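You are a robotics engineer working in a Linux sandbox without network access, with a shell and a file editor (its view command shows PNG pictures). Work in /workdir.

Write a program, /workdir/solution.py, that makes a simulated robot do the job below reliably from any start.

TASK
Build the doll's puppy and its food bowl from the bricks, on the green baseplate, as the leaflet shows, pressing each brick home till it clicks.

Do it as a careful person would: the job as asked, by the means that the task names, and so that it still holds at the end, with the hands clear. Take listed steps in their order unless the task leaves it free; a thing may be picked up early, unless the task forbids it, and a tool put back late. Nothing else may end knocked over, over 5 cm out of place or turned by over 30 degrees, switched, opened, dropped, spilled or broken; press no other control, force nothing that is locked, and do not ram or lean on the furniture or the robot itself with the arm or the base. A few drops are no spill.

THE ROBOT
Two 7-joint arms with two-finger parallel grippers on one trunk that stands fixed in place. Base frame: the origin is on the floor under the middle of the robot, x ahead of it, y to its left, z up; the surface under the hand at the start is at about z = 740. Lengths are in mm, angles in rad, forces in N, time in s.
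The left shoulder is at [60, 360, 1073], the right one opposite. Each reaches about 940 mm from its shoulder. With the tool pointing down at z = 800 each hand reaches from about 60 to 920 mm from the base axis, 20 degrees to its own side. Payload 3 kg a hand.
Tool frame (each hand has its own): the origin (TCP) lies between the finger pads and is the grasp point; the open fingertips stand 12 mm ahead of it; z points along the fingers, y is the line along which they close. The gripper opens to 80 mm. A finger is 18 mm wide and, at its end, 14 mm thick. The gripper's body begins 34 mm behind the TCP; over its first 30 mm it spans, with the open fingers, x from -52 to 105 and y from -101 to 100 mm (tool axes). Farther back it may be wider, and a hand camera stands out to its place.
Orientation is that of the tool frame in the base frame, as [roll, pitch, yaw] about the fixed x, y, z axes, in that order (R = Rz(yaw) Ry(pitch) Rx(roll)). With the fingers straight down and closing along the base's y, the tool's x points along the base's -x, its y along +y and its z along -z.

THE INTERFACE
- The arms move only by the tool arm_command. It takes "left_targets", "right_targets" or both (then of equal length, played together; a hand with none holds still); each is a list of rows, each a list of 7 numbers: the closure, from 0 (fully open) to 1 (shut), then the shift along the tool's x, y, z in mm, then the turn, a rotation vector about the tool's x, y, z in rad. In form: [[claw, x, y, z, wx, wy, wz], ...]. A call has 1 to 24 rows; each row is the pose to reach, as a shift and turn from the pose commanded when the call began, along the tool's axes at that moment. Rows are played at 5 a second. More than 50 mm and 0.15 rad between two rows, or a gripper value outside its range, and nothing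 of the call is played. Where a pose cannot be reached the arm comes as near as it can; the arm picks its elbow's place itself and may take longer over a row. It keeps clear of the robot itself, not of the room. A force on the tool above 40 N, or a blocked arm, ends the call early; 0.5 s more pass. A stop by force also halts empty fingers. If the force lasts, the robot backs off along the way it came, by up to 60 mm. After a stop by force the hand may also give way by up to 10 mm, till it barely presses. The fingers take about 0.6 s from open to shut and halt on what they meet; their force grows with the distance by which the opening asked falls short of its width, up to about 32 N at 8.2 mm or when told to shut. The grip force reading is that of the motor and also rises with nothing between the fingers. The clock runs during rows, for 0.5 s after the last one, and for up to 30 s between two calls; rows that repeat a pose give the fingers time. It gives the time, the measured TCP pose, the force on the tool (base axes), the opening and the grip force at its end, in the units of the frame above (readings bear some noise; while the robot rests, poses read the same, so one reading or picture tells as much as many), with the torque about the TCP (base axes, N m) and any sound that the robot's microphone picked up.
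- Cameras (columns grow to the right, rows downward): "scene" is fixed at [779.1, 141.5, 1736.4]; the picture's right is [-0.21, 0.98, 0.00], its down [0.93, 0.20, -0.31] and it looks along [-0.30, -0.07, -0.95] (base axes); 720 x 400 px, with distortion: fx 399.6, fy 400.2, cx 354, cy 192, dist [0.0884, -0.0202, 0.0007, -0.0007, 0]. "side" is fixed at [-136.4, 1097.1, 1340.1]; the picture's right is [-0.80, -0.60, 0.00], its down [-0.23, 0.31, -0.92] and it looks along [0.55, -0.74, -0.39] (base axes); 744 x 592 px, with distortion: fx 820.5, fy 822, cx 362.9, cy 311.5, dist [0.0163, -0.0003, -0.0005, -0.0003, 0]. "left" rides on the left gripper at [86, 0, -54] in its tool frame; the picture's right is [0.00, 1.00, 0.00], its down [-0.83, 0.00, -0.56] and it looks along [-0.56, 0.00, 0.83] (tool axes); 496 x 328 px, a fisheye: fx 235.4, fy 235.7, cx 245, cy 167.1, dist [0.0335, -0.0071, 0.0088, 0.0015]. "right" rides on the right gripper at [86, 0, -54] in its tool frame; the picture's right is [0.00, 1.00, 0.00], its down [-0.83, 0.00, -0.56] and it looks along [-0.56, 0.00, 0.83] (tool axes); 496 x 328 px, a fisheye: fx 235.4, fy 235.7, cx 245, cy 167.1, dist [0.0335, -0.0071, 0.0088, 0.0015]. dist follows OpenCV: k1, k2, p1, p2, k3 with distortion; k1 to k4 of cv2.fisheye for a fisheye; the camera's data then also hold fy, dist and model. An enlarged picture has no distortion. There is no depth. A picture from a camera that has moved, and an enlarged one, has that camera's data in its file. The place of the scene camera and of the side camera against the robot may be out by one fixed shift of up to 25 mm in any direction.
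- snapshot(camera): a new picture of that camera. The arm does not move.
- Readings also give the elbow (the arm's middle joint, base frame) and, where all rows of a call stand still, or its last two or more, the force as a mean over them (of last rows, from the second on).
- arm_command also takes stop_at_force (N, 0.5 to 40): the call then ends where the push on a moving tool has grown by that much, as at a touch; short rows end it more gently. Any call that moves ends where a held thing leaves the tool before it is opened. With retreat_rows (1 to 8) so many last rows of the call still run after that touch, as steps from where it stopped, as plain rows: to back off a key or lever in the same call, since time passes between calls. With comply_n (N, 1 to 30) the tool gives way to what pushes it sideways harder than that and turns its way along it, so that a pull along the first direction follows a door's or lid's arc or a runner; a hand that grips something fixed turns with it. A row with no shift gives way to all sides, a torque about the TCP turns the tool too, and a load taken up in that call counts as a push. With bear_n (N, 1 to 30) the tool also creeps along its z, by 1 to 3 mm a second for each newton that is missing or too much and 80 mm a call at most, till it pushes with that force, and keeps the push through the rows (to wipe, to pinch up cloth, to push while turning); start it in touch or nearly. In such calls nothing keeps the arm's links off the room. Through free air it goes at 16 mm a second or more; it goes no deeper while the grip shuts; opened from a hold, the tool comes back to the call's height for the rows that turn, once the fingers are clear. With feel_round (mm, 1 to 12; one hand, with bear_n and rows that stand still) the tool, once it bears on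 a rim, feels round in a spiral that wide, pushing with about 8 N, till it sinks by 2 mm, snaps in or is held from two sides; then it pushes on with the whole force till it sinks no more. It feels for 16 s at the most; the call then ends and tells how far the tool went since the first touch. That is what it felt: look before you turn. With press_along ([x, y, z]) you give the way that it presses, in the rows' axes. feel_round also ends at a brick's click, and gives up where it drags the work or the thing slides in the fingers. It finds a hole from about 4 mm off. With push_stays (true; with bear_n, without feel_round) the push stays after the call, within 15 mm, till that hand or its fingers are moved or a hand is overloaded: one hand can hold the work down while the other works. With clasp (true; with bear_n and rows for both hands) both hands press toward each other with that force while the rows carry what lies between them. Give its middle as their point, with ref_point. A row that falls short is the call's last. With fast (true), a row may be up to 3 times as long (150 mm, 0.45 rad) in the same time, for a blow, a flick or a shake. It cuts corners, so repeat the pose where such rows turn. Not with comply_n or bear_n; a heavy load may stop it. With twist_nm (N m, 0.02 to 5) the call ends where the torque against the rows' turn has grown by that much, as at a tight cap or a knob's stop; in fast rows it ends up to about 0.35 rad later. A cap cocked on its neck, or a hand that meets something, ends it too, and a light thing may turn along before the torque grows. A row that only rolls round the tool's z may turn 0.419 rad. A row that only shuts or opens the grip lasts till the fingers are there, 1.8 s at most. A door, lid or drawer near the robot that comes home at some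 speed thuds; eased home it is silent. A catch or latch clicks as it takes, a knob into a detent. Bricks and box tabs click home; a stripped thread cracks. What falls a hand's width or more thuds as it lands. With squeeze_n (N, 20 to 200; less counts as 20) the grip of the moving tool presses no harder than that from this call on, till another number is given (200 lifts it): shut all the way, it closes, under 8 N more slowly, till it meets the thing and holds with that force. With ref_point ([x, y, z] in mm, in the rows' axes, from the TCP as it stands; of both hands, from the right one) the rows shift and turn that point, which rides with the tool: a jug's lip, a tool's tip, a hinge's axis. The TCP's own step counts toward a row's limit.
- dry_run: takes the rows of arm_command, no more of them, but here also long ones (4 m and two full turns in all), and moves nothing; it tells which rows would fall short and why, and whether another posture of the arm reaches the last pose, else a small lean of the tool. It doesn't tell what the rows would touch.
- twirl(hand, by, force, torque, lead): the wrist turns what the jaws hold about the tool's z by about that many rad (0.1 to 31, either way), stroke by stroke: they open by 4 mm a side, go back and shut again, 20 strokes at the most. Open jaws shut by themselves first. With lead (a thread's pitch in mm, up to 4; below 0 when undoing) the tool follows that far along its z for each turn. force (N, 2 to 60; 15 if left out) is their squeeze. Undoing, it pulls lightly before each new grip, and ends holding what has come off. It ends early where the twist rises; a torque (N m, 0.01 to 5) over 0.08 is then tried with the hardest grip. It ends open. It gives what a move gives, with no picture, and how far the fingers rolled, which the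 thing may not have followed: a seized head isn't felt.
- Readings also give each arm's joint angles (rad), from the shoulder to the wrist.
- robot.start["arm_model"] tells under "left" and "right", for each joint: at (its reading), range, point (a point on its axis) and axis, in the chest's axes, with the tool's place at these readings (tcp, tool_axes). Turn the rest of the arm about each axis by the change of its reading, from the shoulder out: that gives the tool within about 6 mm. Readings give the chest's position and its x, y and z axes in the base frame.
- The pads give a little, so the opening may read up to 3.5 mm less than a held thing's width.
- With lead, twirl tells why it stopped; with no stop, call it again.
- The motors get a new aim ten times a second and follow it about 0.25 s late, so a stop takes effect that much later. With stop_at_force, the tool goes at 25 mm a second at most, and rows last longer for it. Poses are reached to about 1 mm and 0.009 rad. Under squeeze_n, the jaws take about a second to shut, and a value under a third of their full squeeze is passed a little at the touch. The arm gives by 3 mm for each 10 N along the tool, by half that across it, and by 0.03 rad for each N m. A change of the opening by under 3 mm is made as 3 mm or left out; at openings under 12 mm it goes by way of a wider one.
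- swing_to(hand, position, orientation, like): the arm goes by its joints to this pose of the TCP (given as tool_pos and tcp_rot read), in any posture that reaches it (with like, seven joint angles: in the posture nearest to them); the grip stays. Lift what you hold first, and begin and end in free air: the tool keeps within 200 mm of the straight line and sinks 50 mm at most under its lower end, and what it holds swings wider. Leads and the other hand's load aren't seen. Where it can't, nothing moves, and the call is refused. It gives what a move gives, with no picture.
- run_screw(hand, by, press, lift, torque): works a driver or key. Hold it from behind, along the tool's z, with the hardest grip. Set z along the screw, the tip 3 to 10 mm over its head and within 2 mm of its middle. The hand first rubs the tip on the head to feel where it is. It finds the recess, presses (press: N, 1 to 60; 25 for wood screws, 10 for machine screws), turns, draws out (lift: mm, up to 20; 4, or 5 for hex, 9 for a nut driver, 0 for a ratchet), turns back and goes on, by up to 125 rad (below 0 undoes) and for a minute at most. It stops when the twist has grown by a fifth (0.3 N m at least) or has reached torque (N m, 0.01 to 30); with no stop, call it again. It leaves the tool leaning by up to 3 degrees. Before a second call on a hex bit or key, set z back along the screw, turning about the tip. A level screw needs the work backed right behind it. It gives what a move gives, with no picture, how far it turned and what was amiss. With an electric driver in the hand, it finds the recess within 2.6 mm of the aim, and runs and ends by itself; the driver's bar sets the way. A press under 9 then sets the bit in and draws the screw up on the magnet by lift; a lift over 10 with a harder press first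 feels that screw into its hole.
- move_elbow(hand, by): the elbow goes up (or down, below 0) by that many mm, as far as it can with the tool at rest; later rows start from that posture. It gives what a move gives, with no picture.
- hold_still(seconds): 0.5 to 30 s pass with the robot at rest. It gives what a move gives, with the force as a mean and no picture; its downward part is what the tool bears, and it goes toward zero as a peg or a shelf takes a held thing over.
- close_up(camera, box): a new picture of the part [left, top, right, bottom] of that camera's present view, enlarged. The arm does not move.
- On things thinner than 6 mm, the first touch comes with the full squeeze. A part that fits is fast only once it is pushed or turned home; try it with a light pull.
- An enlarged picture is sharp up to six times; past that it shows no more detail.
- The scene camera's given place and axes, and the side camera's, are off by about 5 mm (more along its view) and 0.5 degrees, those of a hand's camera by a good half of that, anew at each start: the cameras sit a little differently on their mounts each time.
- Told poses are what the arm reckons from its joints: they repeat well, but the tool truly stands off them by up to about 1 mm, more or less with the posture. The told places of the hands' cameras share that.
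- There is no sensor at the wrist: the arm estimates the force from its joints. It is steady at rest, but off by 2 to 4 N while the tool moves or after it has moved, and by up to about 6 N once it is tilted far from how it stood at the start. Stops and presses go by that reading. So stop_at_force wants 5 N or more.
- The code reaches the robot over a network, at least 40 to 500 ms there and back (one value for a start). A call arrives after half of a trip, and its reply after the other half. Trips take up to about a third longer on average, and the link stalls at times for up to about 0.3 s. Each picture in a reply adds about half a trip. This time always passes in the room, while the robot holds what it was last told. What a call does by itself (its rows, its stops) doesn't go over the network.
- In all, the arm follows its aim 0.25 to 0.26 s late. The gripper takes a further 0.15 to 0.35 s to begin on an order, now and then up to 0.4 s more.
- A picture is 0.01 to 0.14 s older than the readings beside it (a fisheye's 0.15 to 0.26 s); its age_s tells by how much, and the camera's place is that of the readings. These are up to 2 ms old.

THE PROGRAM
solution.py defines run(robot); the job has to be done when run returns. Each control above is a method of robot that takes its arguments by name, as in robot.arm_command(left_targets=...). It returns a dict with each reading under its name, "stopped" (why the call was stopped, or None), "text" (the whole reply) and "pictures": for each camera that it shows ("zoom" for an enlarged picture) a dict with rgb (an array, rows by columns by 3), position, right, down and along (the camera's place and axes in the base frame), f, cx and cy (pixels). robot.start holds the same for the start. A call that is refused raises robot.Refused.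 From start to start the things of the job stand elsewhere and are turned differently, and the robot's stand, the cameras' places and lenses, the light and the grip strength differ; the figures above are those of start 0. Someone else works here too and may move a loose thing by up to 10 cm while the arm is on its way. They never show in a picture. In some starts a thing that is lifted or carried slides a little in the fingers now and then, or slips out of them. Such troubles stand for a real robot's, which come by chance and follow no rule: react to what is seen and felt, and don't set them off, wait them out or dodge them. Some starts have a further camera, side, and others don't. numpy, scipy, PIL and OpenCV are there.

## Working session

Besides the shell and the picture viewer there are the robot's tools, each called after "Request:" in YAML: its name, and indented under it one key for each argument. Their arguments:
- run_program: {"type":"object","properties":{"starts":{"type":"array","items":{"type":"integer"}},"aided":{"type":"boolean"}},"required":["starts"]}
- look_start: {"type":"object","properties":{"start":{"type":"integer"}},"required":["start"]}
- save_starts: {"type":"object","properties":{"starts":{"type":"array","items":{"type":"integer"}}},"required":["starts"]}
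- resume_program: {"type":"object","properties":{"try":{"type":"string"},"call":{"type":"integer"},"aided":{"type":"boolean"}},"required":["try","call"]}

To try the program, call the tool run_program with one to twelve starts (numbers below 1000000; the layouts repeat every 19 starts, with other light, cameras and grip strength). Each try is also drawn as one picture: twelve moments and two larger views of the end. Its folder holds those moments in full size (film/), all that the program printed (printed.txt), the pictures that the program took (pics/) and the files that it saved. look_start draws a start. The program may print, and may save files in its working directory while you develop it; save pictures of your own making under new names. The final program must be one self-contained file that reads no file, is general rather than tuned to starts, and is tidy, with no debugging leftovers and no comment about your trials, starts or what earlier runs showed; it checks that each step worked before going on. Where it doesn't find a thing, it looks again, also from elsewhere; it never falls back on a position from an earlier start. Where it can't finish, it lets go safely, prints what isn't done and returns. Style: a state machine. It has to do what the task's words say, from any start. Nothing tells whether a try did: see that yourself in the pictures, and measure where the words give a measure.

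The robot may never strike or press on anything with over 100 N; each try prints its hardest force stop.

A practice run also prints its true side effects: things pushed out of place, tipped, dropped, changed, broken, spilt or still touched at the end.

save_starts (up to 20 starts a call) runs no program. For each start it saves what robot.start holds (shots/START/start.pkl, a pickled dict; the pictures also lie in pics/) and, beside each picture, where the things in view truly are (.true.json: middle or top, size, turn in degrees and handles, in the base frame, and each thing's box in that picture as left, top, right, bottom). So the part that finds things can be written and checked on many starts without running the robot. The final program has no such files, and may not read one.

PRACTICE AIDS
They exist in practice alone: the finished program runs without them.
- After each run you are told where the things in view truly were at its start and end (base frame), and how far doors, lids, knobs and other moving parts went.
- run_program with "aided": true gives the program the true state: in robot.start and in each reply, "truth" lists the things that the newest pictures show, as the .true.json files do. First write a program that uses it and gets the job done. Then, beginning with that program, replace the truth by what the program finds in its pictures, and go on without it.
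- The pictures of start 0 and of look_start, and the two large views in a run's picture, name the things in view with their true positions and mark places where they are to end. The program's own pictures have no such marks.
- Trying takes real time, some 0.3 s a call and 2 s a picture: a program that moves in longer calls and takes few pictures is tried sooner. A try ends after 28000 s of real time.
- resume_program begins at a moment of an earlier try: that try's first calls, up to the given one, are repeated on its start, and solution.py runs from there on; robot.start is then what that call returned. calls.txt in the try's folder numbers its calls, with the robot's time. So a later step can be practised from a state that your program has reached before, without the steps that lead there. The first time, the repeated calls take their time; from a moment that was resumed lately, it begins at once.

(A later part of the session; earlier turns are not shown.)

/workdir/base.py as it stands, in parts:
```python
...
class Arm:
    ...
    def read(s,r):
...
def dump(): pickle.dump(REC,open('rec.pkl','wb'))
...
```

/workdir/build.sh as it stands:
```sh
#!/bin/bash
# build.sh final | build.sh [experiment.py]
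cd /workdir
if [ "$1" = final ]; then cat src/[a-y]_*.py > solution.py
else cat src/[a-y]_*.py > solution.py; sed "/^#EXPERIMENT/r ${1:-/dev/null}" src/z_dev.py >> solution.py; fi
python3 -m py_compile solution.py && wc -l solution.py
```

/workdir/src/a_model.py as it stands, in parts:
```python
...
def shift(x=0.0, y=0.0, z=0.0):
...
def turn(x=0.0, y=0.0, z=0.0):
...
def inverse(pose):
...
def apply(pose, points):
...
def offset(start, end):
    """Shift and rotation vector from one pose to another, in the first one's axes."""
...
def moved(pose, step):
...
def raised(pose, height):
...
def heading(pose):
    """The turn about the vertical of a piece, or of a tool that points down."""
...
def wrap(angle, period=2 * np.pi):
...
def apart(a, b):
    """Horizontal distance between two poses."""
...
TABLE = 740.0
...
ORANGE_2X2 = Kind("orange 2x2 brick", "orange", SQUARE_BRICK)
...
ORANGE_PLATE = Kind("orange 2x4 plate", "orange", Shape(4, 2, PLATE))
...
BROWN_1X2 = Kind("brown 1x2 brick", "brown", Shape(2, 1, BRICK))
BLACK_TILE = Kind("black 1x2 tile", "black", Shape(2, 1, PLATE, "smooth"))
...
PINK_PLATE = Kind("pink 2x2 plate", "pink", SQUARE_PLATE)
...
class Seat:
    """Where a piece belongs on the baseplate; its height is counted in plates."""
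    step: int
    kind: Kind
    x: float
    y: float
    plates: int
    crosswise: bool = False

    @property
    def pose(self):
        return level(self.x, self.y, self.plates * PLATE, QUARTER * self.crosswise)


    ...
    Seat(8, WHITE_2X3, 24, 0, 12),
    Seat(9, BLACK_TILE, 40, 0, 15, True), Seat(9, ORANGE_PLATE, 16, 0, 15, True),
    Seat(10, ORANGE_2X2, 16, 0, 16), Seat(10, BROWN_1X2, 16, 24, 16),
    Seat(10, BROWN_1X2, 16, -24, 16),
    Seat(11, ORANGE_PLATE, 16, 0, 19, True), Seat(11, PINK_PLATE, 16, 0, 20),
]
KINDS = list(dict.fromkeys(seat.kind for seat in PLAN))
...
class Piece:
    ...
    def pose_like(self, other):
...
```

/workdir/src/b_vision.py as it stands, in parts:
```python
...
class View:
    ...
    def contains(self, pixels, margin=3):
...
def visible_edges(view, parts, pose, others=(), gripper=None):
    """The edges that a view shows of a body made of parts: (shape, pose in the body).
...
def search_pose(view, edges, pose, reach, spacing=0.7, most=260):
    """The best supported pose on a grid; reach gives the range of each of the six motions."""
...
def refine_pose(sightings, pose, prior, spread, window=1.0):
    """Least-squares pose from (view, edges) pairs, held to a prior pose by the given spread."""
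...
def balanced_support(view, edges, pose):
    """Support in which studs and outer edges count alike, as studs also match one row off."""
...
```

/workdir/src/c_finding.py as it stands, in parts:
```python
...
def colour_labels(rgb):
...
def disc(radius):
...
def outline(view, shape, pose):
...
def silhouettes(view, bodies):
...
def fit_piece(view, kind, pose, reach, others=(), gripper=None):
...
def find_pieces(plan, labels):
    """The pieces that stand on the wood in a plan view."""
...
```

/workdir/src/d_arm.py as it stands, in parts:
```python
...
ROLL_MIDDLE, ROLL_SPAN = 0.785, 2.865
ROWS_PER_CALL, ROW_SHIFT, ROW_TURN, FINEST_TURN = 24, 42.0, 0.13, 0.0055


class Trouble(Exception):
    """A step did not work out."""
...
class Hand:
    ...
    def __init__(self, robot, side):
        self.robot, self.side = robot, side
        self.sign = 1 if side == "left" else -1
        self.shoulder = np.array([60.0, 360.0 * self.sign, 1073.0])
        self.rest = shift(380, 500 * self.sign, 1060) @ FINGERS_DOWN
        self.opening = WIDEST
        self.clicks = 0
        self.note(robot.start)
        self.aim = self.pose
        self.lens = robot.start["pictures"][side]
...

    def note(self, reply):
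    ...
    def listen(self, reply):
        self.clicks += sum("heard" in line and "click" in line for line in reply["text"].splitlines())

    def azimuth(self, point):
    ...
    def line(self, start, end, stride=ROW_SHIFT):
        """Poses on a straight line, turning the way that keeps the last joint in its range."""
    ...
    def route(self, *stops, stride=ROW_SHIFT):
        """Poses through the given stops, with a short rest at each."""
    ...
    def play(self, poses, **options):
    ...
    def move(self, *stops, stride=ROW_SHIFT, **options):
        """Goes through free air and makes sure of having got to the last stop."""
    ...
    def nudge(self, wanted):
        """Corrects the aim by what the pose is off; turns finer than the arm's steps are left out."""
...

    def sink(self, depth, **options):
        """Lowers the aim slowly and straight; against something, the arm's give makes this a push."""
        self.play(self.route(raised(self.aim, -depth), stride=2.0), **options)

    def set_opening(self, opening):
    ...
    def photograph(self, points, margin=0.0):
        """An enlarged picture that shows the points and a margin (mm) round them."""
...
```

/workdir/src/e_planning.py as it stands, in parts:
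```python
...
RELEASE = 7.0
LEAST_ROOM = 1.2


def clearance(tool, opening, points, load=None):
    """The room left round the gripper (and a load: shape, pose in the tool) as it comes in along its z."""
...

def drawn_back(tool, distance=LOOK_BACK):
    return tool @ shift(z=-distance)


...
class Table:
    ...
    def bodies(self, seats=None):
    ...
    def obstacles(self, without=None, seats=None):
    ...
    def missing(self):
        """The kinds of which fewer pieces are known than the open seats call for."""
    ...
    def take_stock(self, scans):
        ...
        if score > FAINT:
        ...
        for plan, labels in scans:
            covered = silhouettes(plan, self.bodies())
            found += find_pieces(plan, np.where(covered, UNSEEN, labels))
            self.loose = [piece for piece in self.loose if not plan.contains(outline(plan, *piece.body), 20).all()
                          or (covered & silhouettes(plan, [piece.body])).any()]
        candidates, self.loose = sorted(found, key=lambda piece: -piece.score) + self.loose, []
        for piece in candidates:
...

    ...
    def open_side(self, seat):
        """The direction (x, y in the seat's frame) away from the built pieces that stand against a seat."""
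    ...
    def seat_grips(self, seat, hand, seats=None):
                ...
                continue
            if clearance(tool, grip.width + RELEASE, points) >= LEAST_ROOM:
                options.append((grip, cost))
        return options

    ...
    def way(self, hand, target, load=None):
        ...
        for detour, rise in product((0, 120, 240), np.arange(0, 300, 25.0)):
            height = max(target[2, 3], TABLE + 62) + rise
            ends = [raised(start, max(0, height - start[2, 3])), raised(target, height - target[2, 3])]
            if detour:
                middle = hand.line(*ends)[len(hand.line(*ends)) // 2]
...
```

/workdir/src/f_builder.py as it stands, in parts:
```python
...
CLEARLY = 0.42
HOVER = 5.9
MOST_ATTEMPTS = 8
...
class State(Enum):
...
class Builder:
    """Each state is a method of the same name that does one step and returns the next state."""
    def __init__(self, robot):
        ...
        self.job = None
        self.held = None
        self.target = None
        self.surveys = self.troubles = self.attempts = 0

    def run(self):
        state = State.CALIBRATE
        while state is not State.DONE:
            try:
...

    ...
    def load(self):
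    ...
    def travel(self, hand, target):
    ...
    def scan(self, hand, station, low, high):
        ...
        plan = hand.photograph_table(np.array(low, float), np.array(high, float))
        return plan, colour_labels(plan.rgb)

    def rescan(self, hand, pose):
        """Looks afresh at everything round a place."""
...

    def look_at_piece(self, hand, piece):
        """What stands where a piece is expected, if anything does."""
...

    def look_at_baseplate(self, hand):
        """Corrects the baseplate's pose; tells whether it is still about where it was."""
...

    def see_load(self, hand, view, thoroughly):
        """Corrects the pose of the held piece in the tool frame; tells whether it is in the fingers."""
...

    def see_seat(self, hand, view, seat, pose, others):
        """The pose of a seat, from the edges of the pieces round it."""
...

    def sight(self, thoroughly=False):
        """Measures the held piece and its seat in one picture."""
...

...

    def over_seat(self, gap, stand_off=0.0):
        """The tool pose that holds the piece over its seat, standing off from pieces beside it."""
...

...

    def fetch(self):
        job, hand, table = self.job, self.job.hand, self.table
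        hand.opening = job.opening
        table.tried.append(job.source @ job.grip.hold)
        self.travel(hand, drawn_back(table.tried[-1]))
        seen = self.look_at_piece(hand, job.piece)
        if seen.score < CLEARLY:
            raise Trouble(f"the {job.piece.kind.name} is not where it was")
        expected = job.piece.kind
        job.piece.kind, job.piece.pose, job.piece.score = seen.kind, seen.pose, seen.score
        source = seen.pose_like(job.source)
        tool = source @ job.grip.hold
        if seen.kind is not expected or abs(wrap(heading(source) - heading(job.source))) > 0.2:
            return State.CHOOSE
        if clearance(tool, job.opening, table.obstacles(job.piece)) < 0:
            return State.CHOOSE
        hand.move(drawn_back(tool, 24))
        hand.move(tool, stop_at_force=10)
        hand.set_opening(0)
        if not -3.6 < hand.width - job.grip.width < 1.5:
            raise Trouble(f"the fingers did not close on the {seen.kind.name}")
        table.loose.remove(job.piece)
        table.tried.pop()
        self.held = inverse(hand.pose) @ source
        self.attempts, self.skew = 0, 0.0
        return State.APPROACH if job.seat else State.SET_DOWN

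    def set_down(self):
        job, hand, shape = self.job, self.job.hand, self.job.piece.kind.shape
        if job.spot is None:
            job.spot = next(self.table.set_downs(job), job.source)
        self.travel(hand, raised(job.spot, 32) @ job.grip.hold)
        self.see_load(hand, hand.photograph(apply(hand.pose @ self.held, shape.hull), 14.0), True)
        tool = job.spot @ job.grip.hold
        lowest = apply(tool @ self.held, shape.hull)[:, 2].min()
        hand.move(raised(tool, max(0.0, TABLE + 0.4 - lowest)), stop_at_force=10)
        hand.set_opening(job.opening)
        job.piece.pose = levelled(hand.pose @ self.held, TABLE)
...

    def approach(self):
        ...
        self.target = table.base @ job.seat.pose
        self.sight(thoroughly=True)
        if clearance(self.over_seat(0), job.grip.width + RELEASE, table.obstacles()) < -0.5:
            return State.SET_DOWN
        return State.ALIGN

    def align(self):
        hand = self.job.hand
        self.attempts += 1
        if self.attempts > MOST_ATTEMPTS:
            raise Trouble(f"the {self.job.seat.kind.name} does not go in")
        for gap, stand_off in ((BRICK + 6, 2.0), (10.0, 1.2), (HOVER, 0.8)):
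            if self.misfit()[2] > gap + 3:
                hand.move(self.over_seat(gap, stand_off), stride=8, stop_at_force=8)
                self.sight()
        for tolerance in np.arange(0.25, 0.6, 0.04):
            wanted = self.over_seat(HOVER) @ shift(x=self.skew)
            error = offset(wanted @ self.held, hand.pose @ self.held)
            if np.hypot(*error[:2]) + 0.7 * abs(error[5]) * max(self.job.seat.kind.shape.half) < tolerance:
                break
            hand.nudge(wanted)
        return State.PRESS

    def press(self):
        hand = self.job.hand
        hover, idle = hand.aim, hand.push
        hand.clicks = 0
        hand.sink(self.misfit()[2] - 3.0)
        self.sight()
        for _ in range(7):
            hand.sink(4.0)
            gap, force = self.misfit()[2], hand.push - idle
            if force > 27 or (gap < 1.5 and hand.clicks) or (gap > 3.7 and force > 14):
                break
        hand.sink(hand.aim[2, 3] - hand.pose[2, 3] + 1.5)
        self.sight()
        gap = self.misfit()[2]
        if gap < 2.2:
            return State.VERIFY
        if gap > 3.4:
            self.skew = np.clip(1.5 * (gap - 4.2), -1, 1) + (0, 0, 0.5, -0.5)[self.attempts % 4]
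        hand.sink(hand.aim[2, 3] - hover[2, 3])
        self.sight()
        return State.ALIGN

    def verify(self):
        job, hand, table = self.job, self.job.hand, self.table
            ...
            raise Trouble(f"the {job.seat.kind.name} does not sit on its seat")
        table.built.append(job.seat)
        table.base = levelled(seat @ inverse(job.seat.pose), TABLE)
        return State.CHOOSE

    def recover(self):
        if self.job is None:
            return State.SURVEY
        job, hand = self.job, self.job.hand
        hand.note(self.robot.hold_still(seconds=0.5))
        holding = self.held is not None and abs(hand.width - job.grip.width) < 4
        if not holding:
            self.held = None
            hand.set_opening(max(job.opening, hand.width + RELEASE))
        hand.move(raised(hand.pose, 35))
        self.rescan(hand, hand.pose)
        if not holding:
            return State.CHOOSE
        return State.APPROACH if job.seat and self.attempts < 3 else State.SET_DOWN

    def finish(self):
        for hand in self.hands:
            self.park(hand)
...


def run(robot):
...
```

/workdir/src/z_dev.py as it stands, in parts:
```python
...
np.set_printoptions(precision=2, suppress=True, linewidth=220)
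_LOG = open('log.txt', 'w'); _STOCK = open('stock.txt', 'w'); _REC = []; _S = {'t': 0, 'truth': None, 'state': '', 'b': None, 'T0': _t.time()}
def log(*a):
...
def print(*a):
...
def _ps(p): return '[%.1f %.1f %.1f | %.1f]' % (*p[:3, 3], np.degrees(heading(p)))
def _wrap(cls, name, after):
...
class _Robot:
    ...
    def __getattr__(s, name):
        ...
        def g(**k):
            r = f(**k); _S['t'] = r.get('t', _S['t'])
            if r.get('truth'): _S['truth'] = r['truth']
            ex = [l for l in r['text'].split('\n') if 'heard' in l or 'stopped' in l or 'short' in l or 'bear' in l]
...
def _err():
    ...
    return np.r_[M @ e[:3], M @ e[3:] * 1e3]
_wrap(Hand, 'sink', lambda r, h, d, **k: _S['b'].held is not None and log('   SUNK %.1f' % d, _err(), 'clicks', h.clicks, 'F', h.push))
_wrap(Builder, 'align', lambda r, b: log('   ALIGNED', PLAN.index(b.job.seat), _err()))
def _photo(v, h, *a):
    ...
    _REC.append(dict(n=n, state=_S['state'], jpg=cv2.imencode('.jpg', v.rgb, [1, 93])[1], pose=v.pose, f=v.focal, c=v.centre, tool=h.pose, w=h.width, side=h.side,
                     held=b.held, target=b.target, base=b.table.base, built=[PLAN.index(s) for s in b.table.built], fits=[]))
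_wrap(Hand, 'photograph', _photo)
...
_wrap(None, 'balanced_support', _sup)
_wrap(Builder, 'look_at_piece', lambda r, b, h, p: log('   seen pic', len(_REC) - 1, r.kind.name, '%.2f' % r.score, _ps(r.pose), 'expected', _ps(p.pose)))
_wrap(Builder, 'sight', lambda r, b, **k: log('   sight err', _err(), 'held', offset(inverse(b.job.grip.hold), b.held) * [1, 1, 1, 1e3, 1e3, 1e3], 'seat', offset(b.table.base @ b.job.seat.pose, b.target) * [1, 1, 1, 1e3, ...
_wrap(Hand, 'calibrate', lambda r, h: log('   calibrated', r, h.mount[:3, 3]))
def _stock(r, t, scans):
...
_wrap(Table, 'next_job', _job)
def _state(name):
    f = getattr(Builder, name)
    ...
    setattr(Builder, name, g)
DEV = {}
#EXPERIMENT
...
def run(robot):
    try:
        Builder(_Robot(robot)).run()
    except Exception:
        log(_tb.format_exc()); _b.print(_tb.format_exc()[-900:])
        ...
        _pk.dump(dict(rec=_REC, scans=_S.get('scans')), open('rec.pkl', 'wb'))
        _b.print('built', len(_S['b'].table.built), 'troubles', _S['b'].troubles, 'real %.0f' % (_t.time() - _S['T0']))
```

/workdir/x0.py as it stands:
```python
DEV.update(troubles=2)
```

View /workdir/v/m.png

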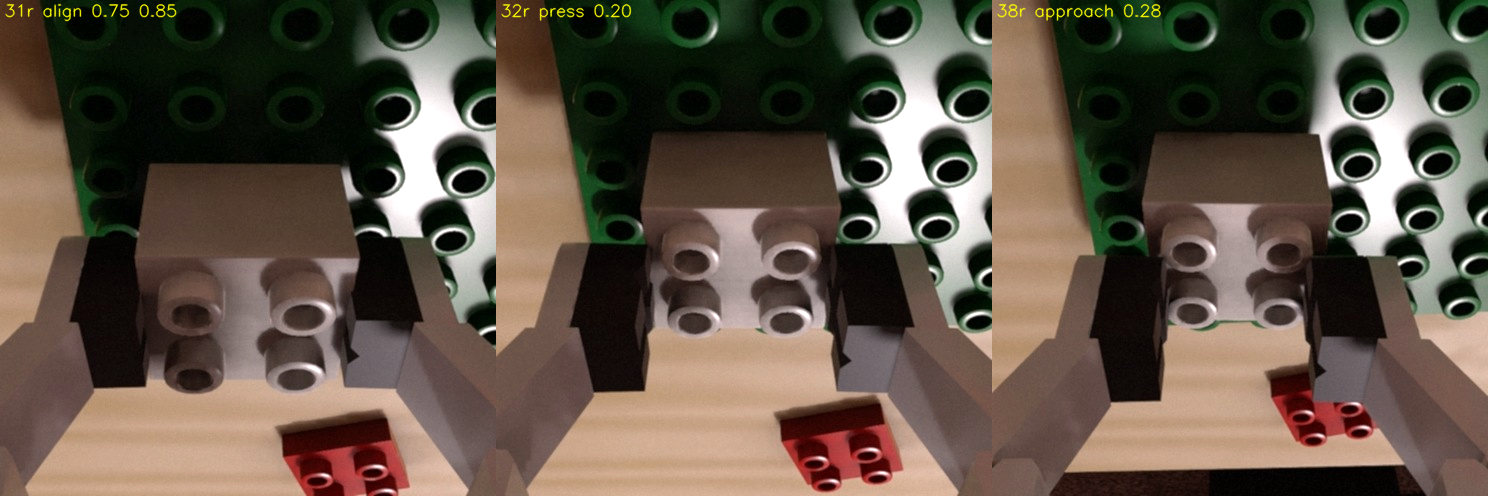

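```bash
cd /workdir && python3 - <<'E'
import re
def sub(path, a, b):
    s=open(path).read(); assert s.count(a)==1,(path,a,s.count(a)); open(path,'w').write(s.replace(a,b))
# plan: plate before tile, overhang flag
sub('src/a_model.py','''    crosswise: bool = False

''','''    crosswise: bool = False
    overhanging: bool = False

''')
sub('src/a_model.py','''    Seat(9, BLACK_TILE, 40, 0, 15, True), Seat(9, ORANGE_PLATE, 16, 0, 15, True),
    Seat(10, ORANGE_2X2, 16, 0, 16), Seat(10, BROWN_1X2, 16, 24, 16),
    Seat(10, BROWN_1X2, 16, -24, 16),
    Seat(11, ORANGE_PLATE, 16, 0, 19, True), Seat(11, PINK_PLATE, 16, 0, 20),
''','''    Seat(9, ORANGE_PLATE, 16, 0, 15, crosswise=True),
    Seat(9, BLACK_TILE, 40, 0, 15, crosswise=True, overhanging=True),
    Seat(10, ORANGE_2X2, 16, 0, 16),
    Seat(10, BROWN_1X2, 16, 24, 16, overhanging=True),
    Seat(10, BROWN_1X2, 16, -24, 16, overhanging=True),
    Seat(11, ORANGE_PLATE, 16, 0, 19, crosswise=True), Seat(11, PINK_PLATE, 16, 0, 20),
''')
# arm
sub('src/d_arm.py','''        self.clicks = 0
''','''        self.heard = Counter()
''')
sub('src/d_arm.py','''        self.clicks += sum("heard" in line and "click" in line for line in reply["text"].splitlines())
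''','''        sounds = " ".join(line for line in reply["text"].splitlines() if line.startswith("heard"))
        self.heard.update({sound: sounds.count(sound) for sound in ("click", "pop", "thud")})
''')
sub('src/d_arm.py','''    def sink(self, depth, **options):
        """Lowers the aim slowly and straight; against something, the arm's give makes this a push."""
        self.play(self.route(raised(self.aim, -depth), stride=2.0), **options)
''','''    def sink(self, depth, aside=(0.0, 0.0)):
        """Lowers the aim slowly; against something, the arm's give makes this a push."""
        self.play(self.route(shift(*aside, -depth) @ self.aim, stride=2.0))

    def bear_down(self, depth):
        """Pushes harder, or eases off, making up for the way the arm yields outward under load."""
        azimuth = self.azimuth(self.pose[:3, 3])
        self.sink(depth, -OUTWARD_YIELD * depth * np.array([np.cos(azimuth), np.sin(azimuth)]))

    def touch_down(self, pose):
        """Goes slowly to a pose next to something, and is content with a touch just short of it."""
        try:
            self.move(pose, stop_at_force=10)
        except Trouble:
            if np.linalg.norm(offset(self.pose, pose)[:3]) > 2.5:
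                raise
''')
sub('src/d_arm.py','''FINEST_TURN = 24, 42.0, 0.13, 0.0055
''','''FINEST_TURN = 24, 42.0, 0.13, 0.0055
OUTWARD_YIELD = 0.12
''')
# planning
sub('src/e_planning.py','''            height = max(target[2, 3], TABLE + 62) + rise
            ends = [raised(start, max(0, height - start[2, 3])), raised(target, height - target[2, 3])]
''','''            ends = [raised(end, max(0, LOWEST_TRAVEL + rise - end[2, 3])) for end in (start, target)]
''')
sub('src/e_planning.py','''LEAST_ROOM = 1.2
''','''LEAST_ROOM = 1.2
LOWEST_TRAVEL = TABLE + 62
''')
sub('src/e_planning.py','''            if clearance(tool, grip.width + RELEASE, points) >= LEAST_ROOM:
                options.append((grip, cost))
''','''            if room_at_seat(tool, grip, points) >= LEAST_ROOM:
                options.append((grip, cost))
''')
sub('src/e_planning.py','''def drawn_back(''','''def room_at_seat(tool, grip, points):
    return min(clearance(tool, grip.width + spare, points) for spare in (0, RELEASE))


def drawn_back(''')
sub('src/e_planning.py','''            covered = silhouettes(plan, self.bodies())
            found += find_pieces(plan, np.where(covered, UNSEEN, labels))
            self.loose = [piece for piece in self.loose if not plan.contains(outline(plan, *piece.body), 20).all()
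                          or (covered & silhouettes(plan, [piece.body])).any()]
''','''            labels = np.where(silhouettes(plan, self.bodies()), UNSEEN, labels)
            found += find_pieces(plan, labels)
            self.loose = [piece for piece in self.loose if not plan.contains(outline(plan, *piece.body), 20).all()
                          or (labels[cv2.dilate(silhouettes(plan, [piece.body]), disc(10)) > 0] == UNSEEN).any()]
''')
E
grep -h "heard" runs/013_start2/log.txt runs/016*/printed.txt runs/015*/printed.txt | head -30 | cut -c1-150; head -5 runs/013_start2/calls.txt | cut -c1-200; tail -3 runs/013_start2/calls.txt | cut -c1-200
```

```text
  65.9    cmd r 4  [711.3, 56.6, 764.5] F [-1.6, -2.1, 12.3] w 31.0 heard: click
  95.5    cmd r 4  [712.3, -0.3, 766.9] F [-4.9, -1.6, 16.4] w 30.7 heard: click
 134.8    cmd l 4  [713.0, 56.5, 783.5] F [-0.5, -0.7, 10.2] w 31.0 heard: click
 171.3    cmd r 4  [712.0, -6.4, 783.4] F [-1.6, -0.9, 12.0] w 31.0 heard: click
 219.4    cmd l 4  [680.7, -55.0, 765.6] F [-2.3, 0.9, 15.5] w 31.0 heard: click
 260.2    cmd r 4  [680.5, -54.2, 779.4] F [-1.7, -1.4, 10.2] w 30.7 heard: click
 302.2    cmd l 4  [714.1, 25.2, 798.5] F [-1.8, 0.2, 17.6] w 30.7 heard: click
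 340.2    cmd r 4  [714.2, 43.3, 809.7] F [-4.5, -2.8, 20.9] w 31.0 heard: click
 398.6    cmd l 4  [714.0, -6.9, 809.8] F [-1.8, 1.1, 16.0] w 31.0 heard: click
 436.2    cmd l 4  [713.7, 25.6, 824.0] F [-2.0, 1.3, 13.0] w 30.7 heard: click
 493.2    cmd r 4  [713.5, -6.8, 823.9] F [0.8, 0.2, 10.9] w 30.7 heard: click
 548.9    cmd l 4  [714.7, 55.7, 828.7] F [-3.3, 1.8, 26.9] w 31.0 heard: click
 578.3    cmd l 4  [713.1, -16.0, 835.5] F [-0.7, 1.8, 10.1] w 31.0 heard: click
 612.5    cmd l 4  [712.8, -32.4, 853.4] F [-1.8, -1.1, 12.3] w 31.0 heard: pop
 614.0    cmd l 4  [713.1, -34.1, 852.3] F [-2.4, -2.7, 16.2] w 31.0 heard: pop, pop
[ 0.   0.2 -1. ] p [ 0.  -1.4 -2.7] F [-2.5 -1.5 16.2] T [0.1, 0.27, 0.03] heard: pop
1 1.3 s arm_command
2 1.4 s close_up
3 2.7 s arm_command
4 2.8 s close_up
5 3.9 s arm_command
525 660.0 s arm_command
526 660.1 s close_up
527 665.5 s arm_command
```

```bash
cd /workdir && python3 - <<'E'
s=open('src/f_builder.py').read()
def sub(a,b):
    global s
    assert s.count(a)==1,(a,s.count(a)); s=s.replace(a,b)
def between(a,b,new):
    global s
    i=s.index(a); j=s.index(b,i); s=s[:i]+new+s[j:]
sub('HOVER = 5.9','HOVER, PERCHED = 5.3, 4.2')
sub('''        self.held = None
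        self.target = None
        self.surveys = self.troubles = self.attempts = 0
''','''        self.taken = self.held = self.target = None
        self.surveys = self.troubles = self.attempts = 0
        self.skew = 0.0
''')
sub('''        return plan, colour_labels(plan.rgb)
''','''        labels = colour_labels(plan.rgb)
        if self.load and hand is self.job.hand:
            labels[cv2.dilate(silhouettes(plan, [(self.load[0], hand.pose @ self.held)]), disc(30)) > 0] = UNSEEN
        return plan, labels
''')
between('    def look_at_piece','    def look_at_baseplate','''    def neighbours(self, piece):
        return [other.body for other in self.table.loose
                if other is not piece and apart(other.pose, piece.pose) < 110] + self.table.bodies()

    def look_at_piece(self, hand, piece):
        """A picture of the place where a piece is expected, and what stands there most likely."""
        view = hand.photograph(apply(piece.pose, piece.kind.shape.hull), 14.0)
        fits = [fit_piece(view, kind, piece.pose @ turn(z=angle), 7.0, self.neighbours(piece), hand.gripper)
                for kind in KINDS if kind.colour == piece.kind.colour
                for angle in np.arange(0, kind.shape.period - 0.1, QUARTER)]
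        return view, max(fits, key=lambda fit: fit.score + 0.05 * (fit.kind is piece.kind))

''')
between('    def see_load','    def see_seat','''    def see_load(self, view):
        """Measures the held piece in the tool frame, from how it was taken unless it has slid since."""
        hand = self.job.hand
        parts = [(self.job.piece.kind.shape, self.taken)]

        def fit(pose, spread):
            edges = visible_edges(view, parts, pose, gripper=hand.gripper)
            pose = refine_pose([(view, edges)], pose, pose, spread)
            return edges, pose, balanced_support(view, edges, pose)

        edges, pose, score = fit(hand.pose, [0.2, 0.5, 0.2, 0.008, 0.012, 0.008])
        self.held = inverse(hand.pose) @ pose @ self.taken
        shifted = np.hypot(*offset(hand.pose, pose)[[0, 2]]) > 0.8
        if shifted or score < 0.6:
            start = search_pose(view, edges, hand.pose, [6, 0, 13, 0, 0.25, 0])
            _, pose, better = fit(start, [1, 0.5, 1, 0.008, 0.03, 0.008])
            if better > score + (-0.02 if shifted else 0.1):
                self.taken = self.held = inverse(hand.pose) @ pose @ self.taken
                score = better
        if score < 0.3:
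            raise Trouble(f"the {self.job.piece.kind.name} is not in the fingers as it should be")

''')
between('    def sight','    def over_seat','''    def sight(self):
        """Measures the held piece and its seat in one picture."""
        hand, seat = self.job.hand, self.job.seat
        places = hand.pose @ self.held, self.target, raised(self.target, -BRICK)
        view = hand.photograph(np.vstack([apply(place, seat.kind.shape.hull) for place in places]), 12.0)
        self.see_load(view)
        self.target = self.see_seat(hand, view, seat, self.target, [(seat.kind.shape, hand.pose @ self.held)])

    def misfit(self):
        """The held piece's shift and turn from its seat."""
        return offset(self.target, self.job.hand.pose @ self.held)

    def gap(self):
        """The held piece's height over its seat if it is in line with it, however far off the camera it is."""
        hand, error = self.job.hand, self.misfit()
        ray = offset(self.target, hand.pose @ hand.mount)[:3] - [0, 0, self.job.seat.kind.shape.height]
        return error[2] - ray[2] * (error[:2] @ ray[:2]) / (ray[:2] @ ray[:2])

''')
between('    def fetch','    def set_down','''    def fetch(self):
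        job, hand, table = self.job, self.job.hand, self.table
        piece, expected = job.piece, job.piece.kind
        hand.opening = job.opening
        table.tried.append(job.source @ job.grip.hold)
        self.travel(hand, drawn_back(table.tried[-1]))
        far, seen = self.look_at_piece(hand, piece)
        if seen.score < CLEARLY:
            table.loose.remove(piece)
            raise Trouble(f"the {expected.name} is not where it was")
        piece.kind, piece.pose, piece.score = seen.kind, seen.pose, seen.score
        source = seen.pose_like(job.source)
        tool = source @ job.grip.hold
        if (seen.kind is not expected or abs(wrap(heading(source) - heading(job.source))) > 0.2
                or clearance(tool, job.opening, table.obstacles(piece)) < 0):
            return State.CHOOSE
        parts = [(expected.shape, np.eye(4))]
        sightings = [(far, visible_edges(far, parts, source, self.neighbours(piece), hand.gripper))]
        hand.move(drawn_back(tool, 24))
        hand.touch_down(tool)
        near = hand.photograph(apply(source, expected.shape.hull), 10.0)
        sightings.append((near, visible_edges(near, parts, source, self.neighbours(piece), hand.gripper)))
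        source = refine_pose(sightings, source, source, [2, 2, 1, 0.004, 0.004, 0.05])
        if balanced_support(*sightings[-1], source) < 0.3:
            raise Trouble(f"the {expected.name} is not between the fingers")
        hand.set_opening(0)
        if not -3.6 < hand.width - job.grip.width < 1.5:
            raise Trouble(f"the fingers did not close on the {expected.name}")
        table.loose.remove(piece)
        table.tried.pop()
        unsquared = offset(hand.pose, source @ job.grip.hold)
        self.taken = self.held = moved(np.eye(4), unsquared * [1, 0, 1, 0, 1, 0]) @ inverse(job.grip.hold)
        self.attempts, self.skew = 0, 0.0
        return State.APPROACH if job.seat else State.SET_DOWN

''')
sub('''        self.see_load(hand, hand.photograph(apply(hand.pose @ self.held, shape.hull), 14.0), True)
''','''        self.see_load(hand.photograph(apply(hand.pose @ self.held, shape.hull), 14.0))
''')
sub('''        hand.move(raised(tool, max(0.0, TABLE + 0.4 - lowest)), stop_at_force=10)
''','''        hand.touch_down(raised(tool, max(0.0, TABLE + 0.4 - lowest)))
''')
sub('''        self.sight(thoroughly=True)
        if clearance(self.over_seat(0), job.grip.width + RELEASE, table.obstacles()) < -0.5:
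''','''        self.sight()
        if room_at_seat(self.over_seat(0), job.grip, table.obstacles()) < -0.5:
''')
between('    def align','    def verify','''    def align(self):
        hand, seat = self.job.hand, self.job.seat
        self.attempts += 1
        if self.attempts > MOST_ATTEMPTS:
            raise Trouble(f"the {seat.kind.name} does not go in")
        for gap, stand_off in ((BRICK + 6, 2.0), (10.0, 1.6), (HOVER, 1.2)):
            if self.misfit()[2] > gap + 3:
                hand.move(self.over_seat(gap, stand_off), stride=8, stop_at_force=8)
                self.sight()
        for tolerance in np.arange(0.25, 0.6, 0.04):
            wanted = self.over_seat(HOVER, 0.3) @ shift(x=self.skew)
            error = offset(wanted @ self.held, hand.pose @ self.held)
            if np.hypot(*error[:2]) + 0.7 * abs(error[5]) * max(seat.kind.shape.half) < tolerance:
                break
            hand.nudge(wanted)
        if self.table.open_side(seat).any():
            hand.sink(0.0, (self.over_seat(0, -0.5) - self.over_seat(0, 0.3))[:2, 3])
        return State.PRESS

    def press(self):
        hand, seat = self.job.hand, self.job.seat
        stroke, strokes, hardest = (1.5, 7, 9.5) if seat.overhanging else (4.0, 7, 27.0)
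        hover, idle = hand.aim, hand.push
        hand.heard.clear()
        hand.sink(self.misfit()[2] - 3.0)
        self.sight()
        for _ in range(strokes):
            gap, force = self.gap(), hand.push - idle
            if (force > hardest or hand.heard["pop"] or gap < (1.5 if hand.heard["click"] else -1.5)
                    or (gap > PERCHED - 0.5 and force > 14)):
                break
            hand.bear_down(stroke)
        hand.bear_down(min(0.0, hand.aim[2, 3] - hand.pose[2, 3] + 1.5))
        self.sight()
        if self.gap() < 2.2:
            return State.VERIFY
        if self.gap() > 3.4:
            self.skew = np.clip(1.5 * (self.misfit()[2] - PERCHED), -1, 1) + (0, 0, 0.5, -0.5)[self.attempts % 4]
        hand.sink(hand.aim[2, 3] - hover[2, 3])
        self.sight()
        return State.ALIGN

''')
between('    def recover','    def finish','''    def recover(self):
        if self.job is None:
            return State.SURVEY
        job, hand = self.job, self.job.hand
        hand.note(self.robot.hold_still(seconds=0.5))
        hand.aim = hand.pose
        holding = self.held is not None and hand.width > job.grip.width - 9
        if not holding:
            self.held = None
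            hand.set_opening(max(job.opening, hand.width + RELEASE))
        hand.move(raised(hand.pose, 35))
        self.rescan(hand, hand.pose)
        if not holding:
            return State.SURVEY if self.table.missing() else State.CHOOSE
        return State.APPROACH if job.seat and self.attempts < 3 else State.SET_DOWN

''')
sub('''        table.built.append(job.seat)
''','''        table.built.append(job.seat)
        self.surveys = 0
''')
open('src/f_builder.py','w').write(s)

s=open('src/z_dev.py').read()
sub("""            r = f(**k); _S['t'] = r.get('t', _S['t'])
""","""            _S['calls'] += 1; r = f(**k); _S['t'] = r.get('t', _S['t'])
""")
sub("_S = {'t': 0,","_S = {'calls': 0, 't': 0,")
sub("log('   SUNK %.1f' % d, _err(), 'clicks', h.clicks, 'F', h.push))","log('   SUNK %.1f' % d, _err(), 'clicks', h.heard['click'], 'F', h.push, 'gap %.1f' % _S['b'].gap(), 'POP' * h.heard['pop']))")
sub("lambda r, h, d, **k: _S['b'].held is not None and","lambda r, h, d, *a: _S['b'].held is not None and _S['state'] == 'press' and")
sub("r.kind.name, '%.2f' % r.score, _ps(r.pose), 'expected'","r[1].kind.name, '%.2f' % r[1].score, _ps(r[1].pose), 'expected'")
sub("""'seat', offset(b.table.base""","""'gap %.1f' % b.gap(), 'seat', offset(b.table.base""")
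sub("held=b.held,","held=b.held, taken=b.taken, kind=b.job and KINDS.index(b.job.piece.kind), seat=b.job and b.job.seat and PLAN.index(b.job.seat), hold=b.job and b.job.grip.hold,")
sub("""_wrap(Hand, 'calibrate',""","""_wrap(Builder, 'fetch', lambda r, b: b.held is not None and log('   TAKEN', offset(np.eye(4), b.taken @ b.job.grip.hold) * [1, 1, 1, 1e3, 1e3, 1e3], 'z %.2f' % ((b.job.hand.pose @ b.taken)[2, 3] - TABLE)))
def _seeload(b, v, f=Builder.see_load):
    t = b.taken
    try: f(b, v)
    finally:
        if b.taken is not t: log('   SLID', offset(np.eye(4), b.taken @ inverse(t)) * [1, 1, 1, 1e3, 1e3, 1e3], 'w', b.job.hand.width)
Builder.see_load = _seeload
_wrap(Hand, 'calibrate',""")
between("def _state(name)","DEV = {}","""import io as _io, zlib as _zl, base64 as _b64
_NAMED = [*PLAN, *KINDS, BASEPLATE, *[k.shape for k in KINDS]]; _BIG = {}; _STATES = {}
class _P(_pk.Pickler):
    def persistent_id(s, o):
        if isinstance(o, type) and globals().get(o.__name__) is o and o.__module__ == __name__: return ('g', o.__name__)
        if isinstance(o, (Seat, Kind, Shape)): return ('n', [x is o for x in _NAMED].index(True))
        if isinstance(o, _Robot): return ('r', 0)
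        if isinstance(o, np.ndarray) and o.size > 3000: _BIG[id(o)] = o; return ('b', id(o))
class _U(_pk.Unpickler):
    def persistent_load(s, p): return {'g': globals(), 'n': _NAMED, 'r': [s.robot], 'b': s.big}[p[0]][p[1]]
def _state(name):
    f = getattr(Builder, name)
    def g(b):
        _S['state'] = name; _S['b'] = b; log(name.upper(), '(real %.0f call %d)' % (_t.time() - _S['T0'], _S['calls']))
        buf = _io.BytesIO(); _P(buf).dump(b); _STATES[_S['calls'], name] = buf.getvalue()
        if name == 'choose' and len(b.table.built) >= DEV.get('stop', 99) or b.troubles > DEV.get('troubles', 99) and name != 'finish': return State.FINISH
        return f(b)
    setattr(Builder, name, g)
""")
sub("""        Builder(_Robot(robot)).run()
""","""        if 'resume' in DEV:
            _S['calls'], name, blob, big = _pk.loads(_zl.decompress(_b64.b64decode(DEV['resume'])))
            u = _U(_io.BytesIO(blob)); u.robot = _Robot(robot); u.big = big; b = _S['b'] = u.load(); b.troubles = 0
            DEV.get('patch', id)(b); b.run(State[DEV.get('state', name).upper()])
        else: Builder(_Robot(robot)).run()
""")
sub("""        _b.print('built',""","""        _pk.dump((_STATES, _BIG), open('states.pkl', 'wb'))
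        _b.print('built',""")
open('src/z_dev.py','w').write(s)
s=open('src/f_builder.py').read()
sub('''    def run(self):
        state = State.CALIBRATE
''','''    def run(self, state=State.CALIBRATE):
''')
open('src/f_builder.py','w').write(s)
E
cat > mkres.py <<'E'
import sys,glob,pickle,zlib,base64,pickletools
# mkres.py RUN CALL [STATE] [extra code] -> xr.py
d=glob.glob('runs/'+sys.argv[1]+'*')[0];S,B=pickle.load(open(d+'/states.pkl','rb'));c=int(sys.argv[2])
k=[k for k in S if k[0]==c and (len(sys.argv)<4 or sys.argv[3] in ('',k[1]))][0]
ids={a for op,a,p in pickletools.genops(S[k]) if isinstance(a,int)}
big={i:(v*0 if v.dtype=='uint8' else v) for i,v in B.items() if i in ids}
open('xr.py','w').write('DEV.update(troubles=4,resume=%r)\n%s\n'%(base64.b64encode(zlib.compress(pickle.dumps((c,k[1],S[k],big)))).decode(),sys.argv[4] if len(sys.argv)>4 else ''))
print(k)
E
echo "DEV.update(troubles=5)" > x0.py; cat d12.py; ./build.sh x0.py
```

```text
from dv import *
class FakeHand(Hand):
    def __init__(s,side):
        s.side=side;s.sign=1 if side=='left' else -1;s.shoulder=np.array([60,360.*s.sign,1073]);s.rest=shift(380,500*s.sign,1060)@FINGERS_DOWN;s.pose=s.rest;s.opening=s.width=80
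def simulate(scans,verbose=True):
    T=Table([FakeHand('left'),FakeHand('right')]);T.take_stock(scans);T.take_surroundings(scans)
    print('missing',[k.name for k in T.missing()],len(T.loose),'leaflet',len(T.leaflets),'clutter',len(T.clutter),T.base[:2,3])
    ims=[]
    for p,l in scans:
        im=annotate(p,T.loose)
        for P,c in((T.leaflets,(255,0,0)),(T.clutter,(0,0,255))):
            for u in p.project(P[P[:,2]<741]).astype(int): cv2.circle(im,tuple(int(x) for x in u),3,c,-1)
        ims.append(cv2.resize(im,None,fx=.55,fy=.55,interpolation=cv2.INTER_AREA))
    save(ims,2)
    out=[]
    while T.open_seats:
        t=time.time();j=T.next_job()
        if j is None: print('STUCK',T.open_seats[0].kind.name);break
        h=j.hand;tool=j.source@j.grip.hold;h.opening=h.width=j.opening
        w1=T.way(h,drawn_back(tool));h.pose=tool;h.opening=0;h.width=j.grip.width;T.loose.remove(j.piece)
        end=(T.base@j.seat.pose if j.seat else j.spot)@j.grip.hold
        w2=T.way(h,raised(end,45),(j.piece.kind.shape,inverse(j.grip.hold)));h.pose=raised(end,34)
        if j.seat: T.built.append(j.seat)
        else: j.piece.pose=j.spot;T.loose.append(j.piece)
        out.append('%s%s:c%.0f/g%.0f%s'%(h.side[0],PLAN.index(j.seat) if j.seat else ' RELAY '+j.piece.kind.name,j.cost,j.grip.cost,' %.1fs'%(time.time()-t) if time.time()-t>1.5 else ''))
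    print(' '.join(out))
if __name__=='__main__':
  P=pickle.load(open('/tmp/plans.pkl','rb'))
  for s in map(int,sys.argv[1:]):
    sc=[View(*o[3:7]) for o in P if o[0]==s];simulate([(v,colour_labels(v.rgb)) for v in sc])
1620 solution.py
```

```bash
cd /workdir && cat dv.py | head -30; python3 d12.py 0 2 8 18
```

```text
import pickle,time,sys,glob
exec(''.join(open(f).read() for f in sorted(glob.glob('/workdir/src/[a-y]_*.py'))))
np.set_printoptions(precision=2,suppress=True,linewidth=200)
def campose(p):
    T=np.eye(4);M=np.stack([p['right'],p['down'],p['along']],1);U,_,V=np.linalg.svd(M);T[:3,:3]=U@V;T[:3,3]=p['position'];return T
def mkview(p,corr=np.eye(4)): return View(p['rgb'],campose(p)@corr,p['f'],(p['cx'],p['cy']))
def tool(r):
    T=np.eye(4);T[:3,:3]=r['R'];T[:3,3]=r['p'];return T
def draw(view,items,k=2,gain=1.3):
    im=cv2.convertScaleAbs(cv2.resize(view.rgb,None,fx=k,fy=k,interpolation=cv2.INTER_CUBIC),alpha=gain)
    for n,(e,pose) in enumerate(items):
        for u in view.project(apply(pose,e.points)):
            cv2.circle(im,tuple(int(round(((x+.5)*k-.5)*16)) for x in u),14,[(0,255,255),(255,0,255),(0,255,0),(255,255,0)][n%4],-1,cv2.LINE_AA,4)
    return im
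def save(ims,cols,name='m'):
    h=max(i.shape[0] for i in ims);w=max(i.shape[1] for i in ims)
    o=np.zeros((h*((len(ims)+cols-1)//cols),w*cols,3),np.uint8)
    for n,i in enumerate(ims): o[h*(n//cols):h*(n//cols)+i.shape[0],w*(n%cols):w*(n%cols)+i.shape[1]]=i
    cv2.imwrite(f'/workdir/v/{name}.png',o[...,::-1])
LC=np.array([(200,170,120),(255,255,255),(255,120,0),(255,230,0),(110,50,10),(220,0,0),(255,100,200),(0,0,255),(0,160,0),(30,30,30),(90,0,90)],np.uint8)
def annotate(pv,found,labels=None):
    im=cv2.convertScaleAbs(pv.rgb,alpha=1.2) if labels is None else LC[labels]
    im=np.ascontiguousarray(im)
    for p in found:
        o=outline(pv,*p.body);cv2.polylines(im,[o],True,(0,255,255),1)
        cv2.putText(im,'%s %.2f'%(p.kind.name,p.score),(int(o[:,0].min())-20,int(o[:,1].min())-3),0,.42,(0,0,160),1,cv2.LINE_AA)
    return im
missing [] 20 leaflet 2356 clutter 3040 [515.06  -0.58]
r0:c34/g0 r1:c35/g0 l2:c39/g0 r3:c43/g0 l4:c48/g0 r5:c45/g0 l6:c47/g0 r7:c39/g0 l8:c39/g0 l9:c42/g0 r10:c37/g0 l11:c40/g0 l12:c52/g4 l13:c42/g8 l14:c58/g4 r15:c43/g0 l16:c49/g4 l17:c75/g4 r18:c40/g0 l19:c49/g0
missing [] 20 leaflet 2294 clutter 2012 [710.95   7.99]
r0:c60/g0 r1:c112/g35 l2:c39/g0 r3:c40/g0 l4:c53/g0 r5:c42/g0 l6:c49/g0 r7:c44/g0 l RELAY white 2x2 brick:c161/g95 l8:c39/g0 l9:c42/g0 r10:c90/g4 l11:c120/g35 l12:c39/g0 r RELAY orange 2x4 plate:c182/g84 r13:c47/g8 l14:c46/g4 r15:c46/g0 r16:c45/g4 l17:c47/g4 r18:c119/g35 l RELAY pink 2x2 plate:c148/g84 l19:c40/g0
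missing [] 20 leaflet 2325 clutter 1612 [702.31 174.  ]
l0:c38/g0 l1:c47/g0 l2:c38/g0 l3:c38/g0 l4:c47/g0 r5:c131/g70 l6:c42/g0 r RELAY orange 2x4 brick:c114/g61 l7:c41/g0 l8:c53/g0 l9:c42/g0 r10:c137/g70 l11:c38/g0 l12:c44/g0 l13:c64/g8 l RELAY black 1x2 tile:c53/g15 l14:c45/g4 l15:c120/g35 l16:c42/g4 l17:c54/g4 l18:c57/g0 l19:c36/g0
missing [] 20 leaflet 1891 clutter 748 [691.5  88.2]
STUCK brown 2x2 tile
l0:c49/g4 r1:c45/g0 l2:c44/g0 r3:c44/g0 l4:c87/g0 l RELAY yellow 2x2 tile:c136/g53 l5:c52/g4 l6:c46/g0 l7:c43/g0 r8:c47/g0
```

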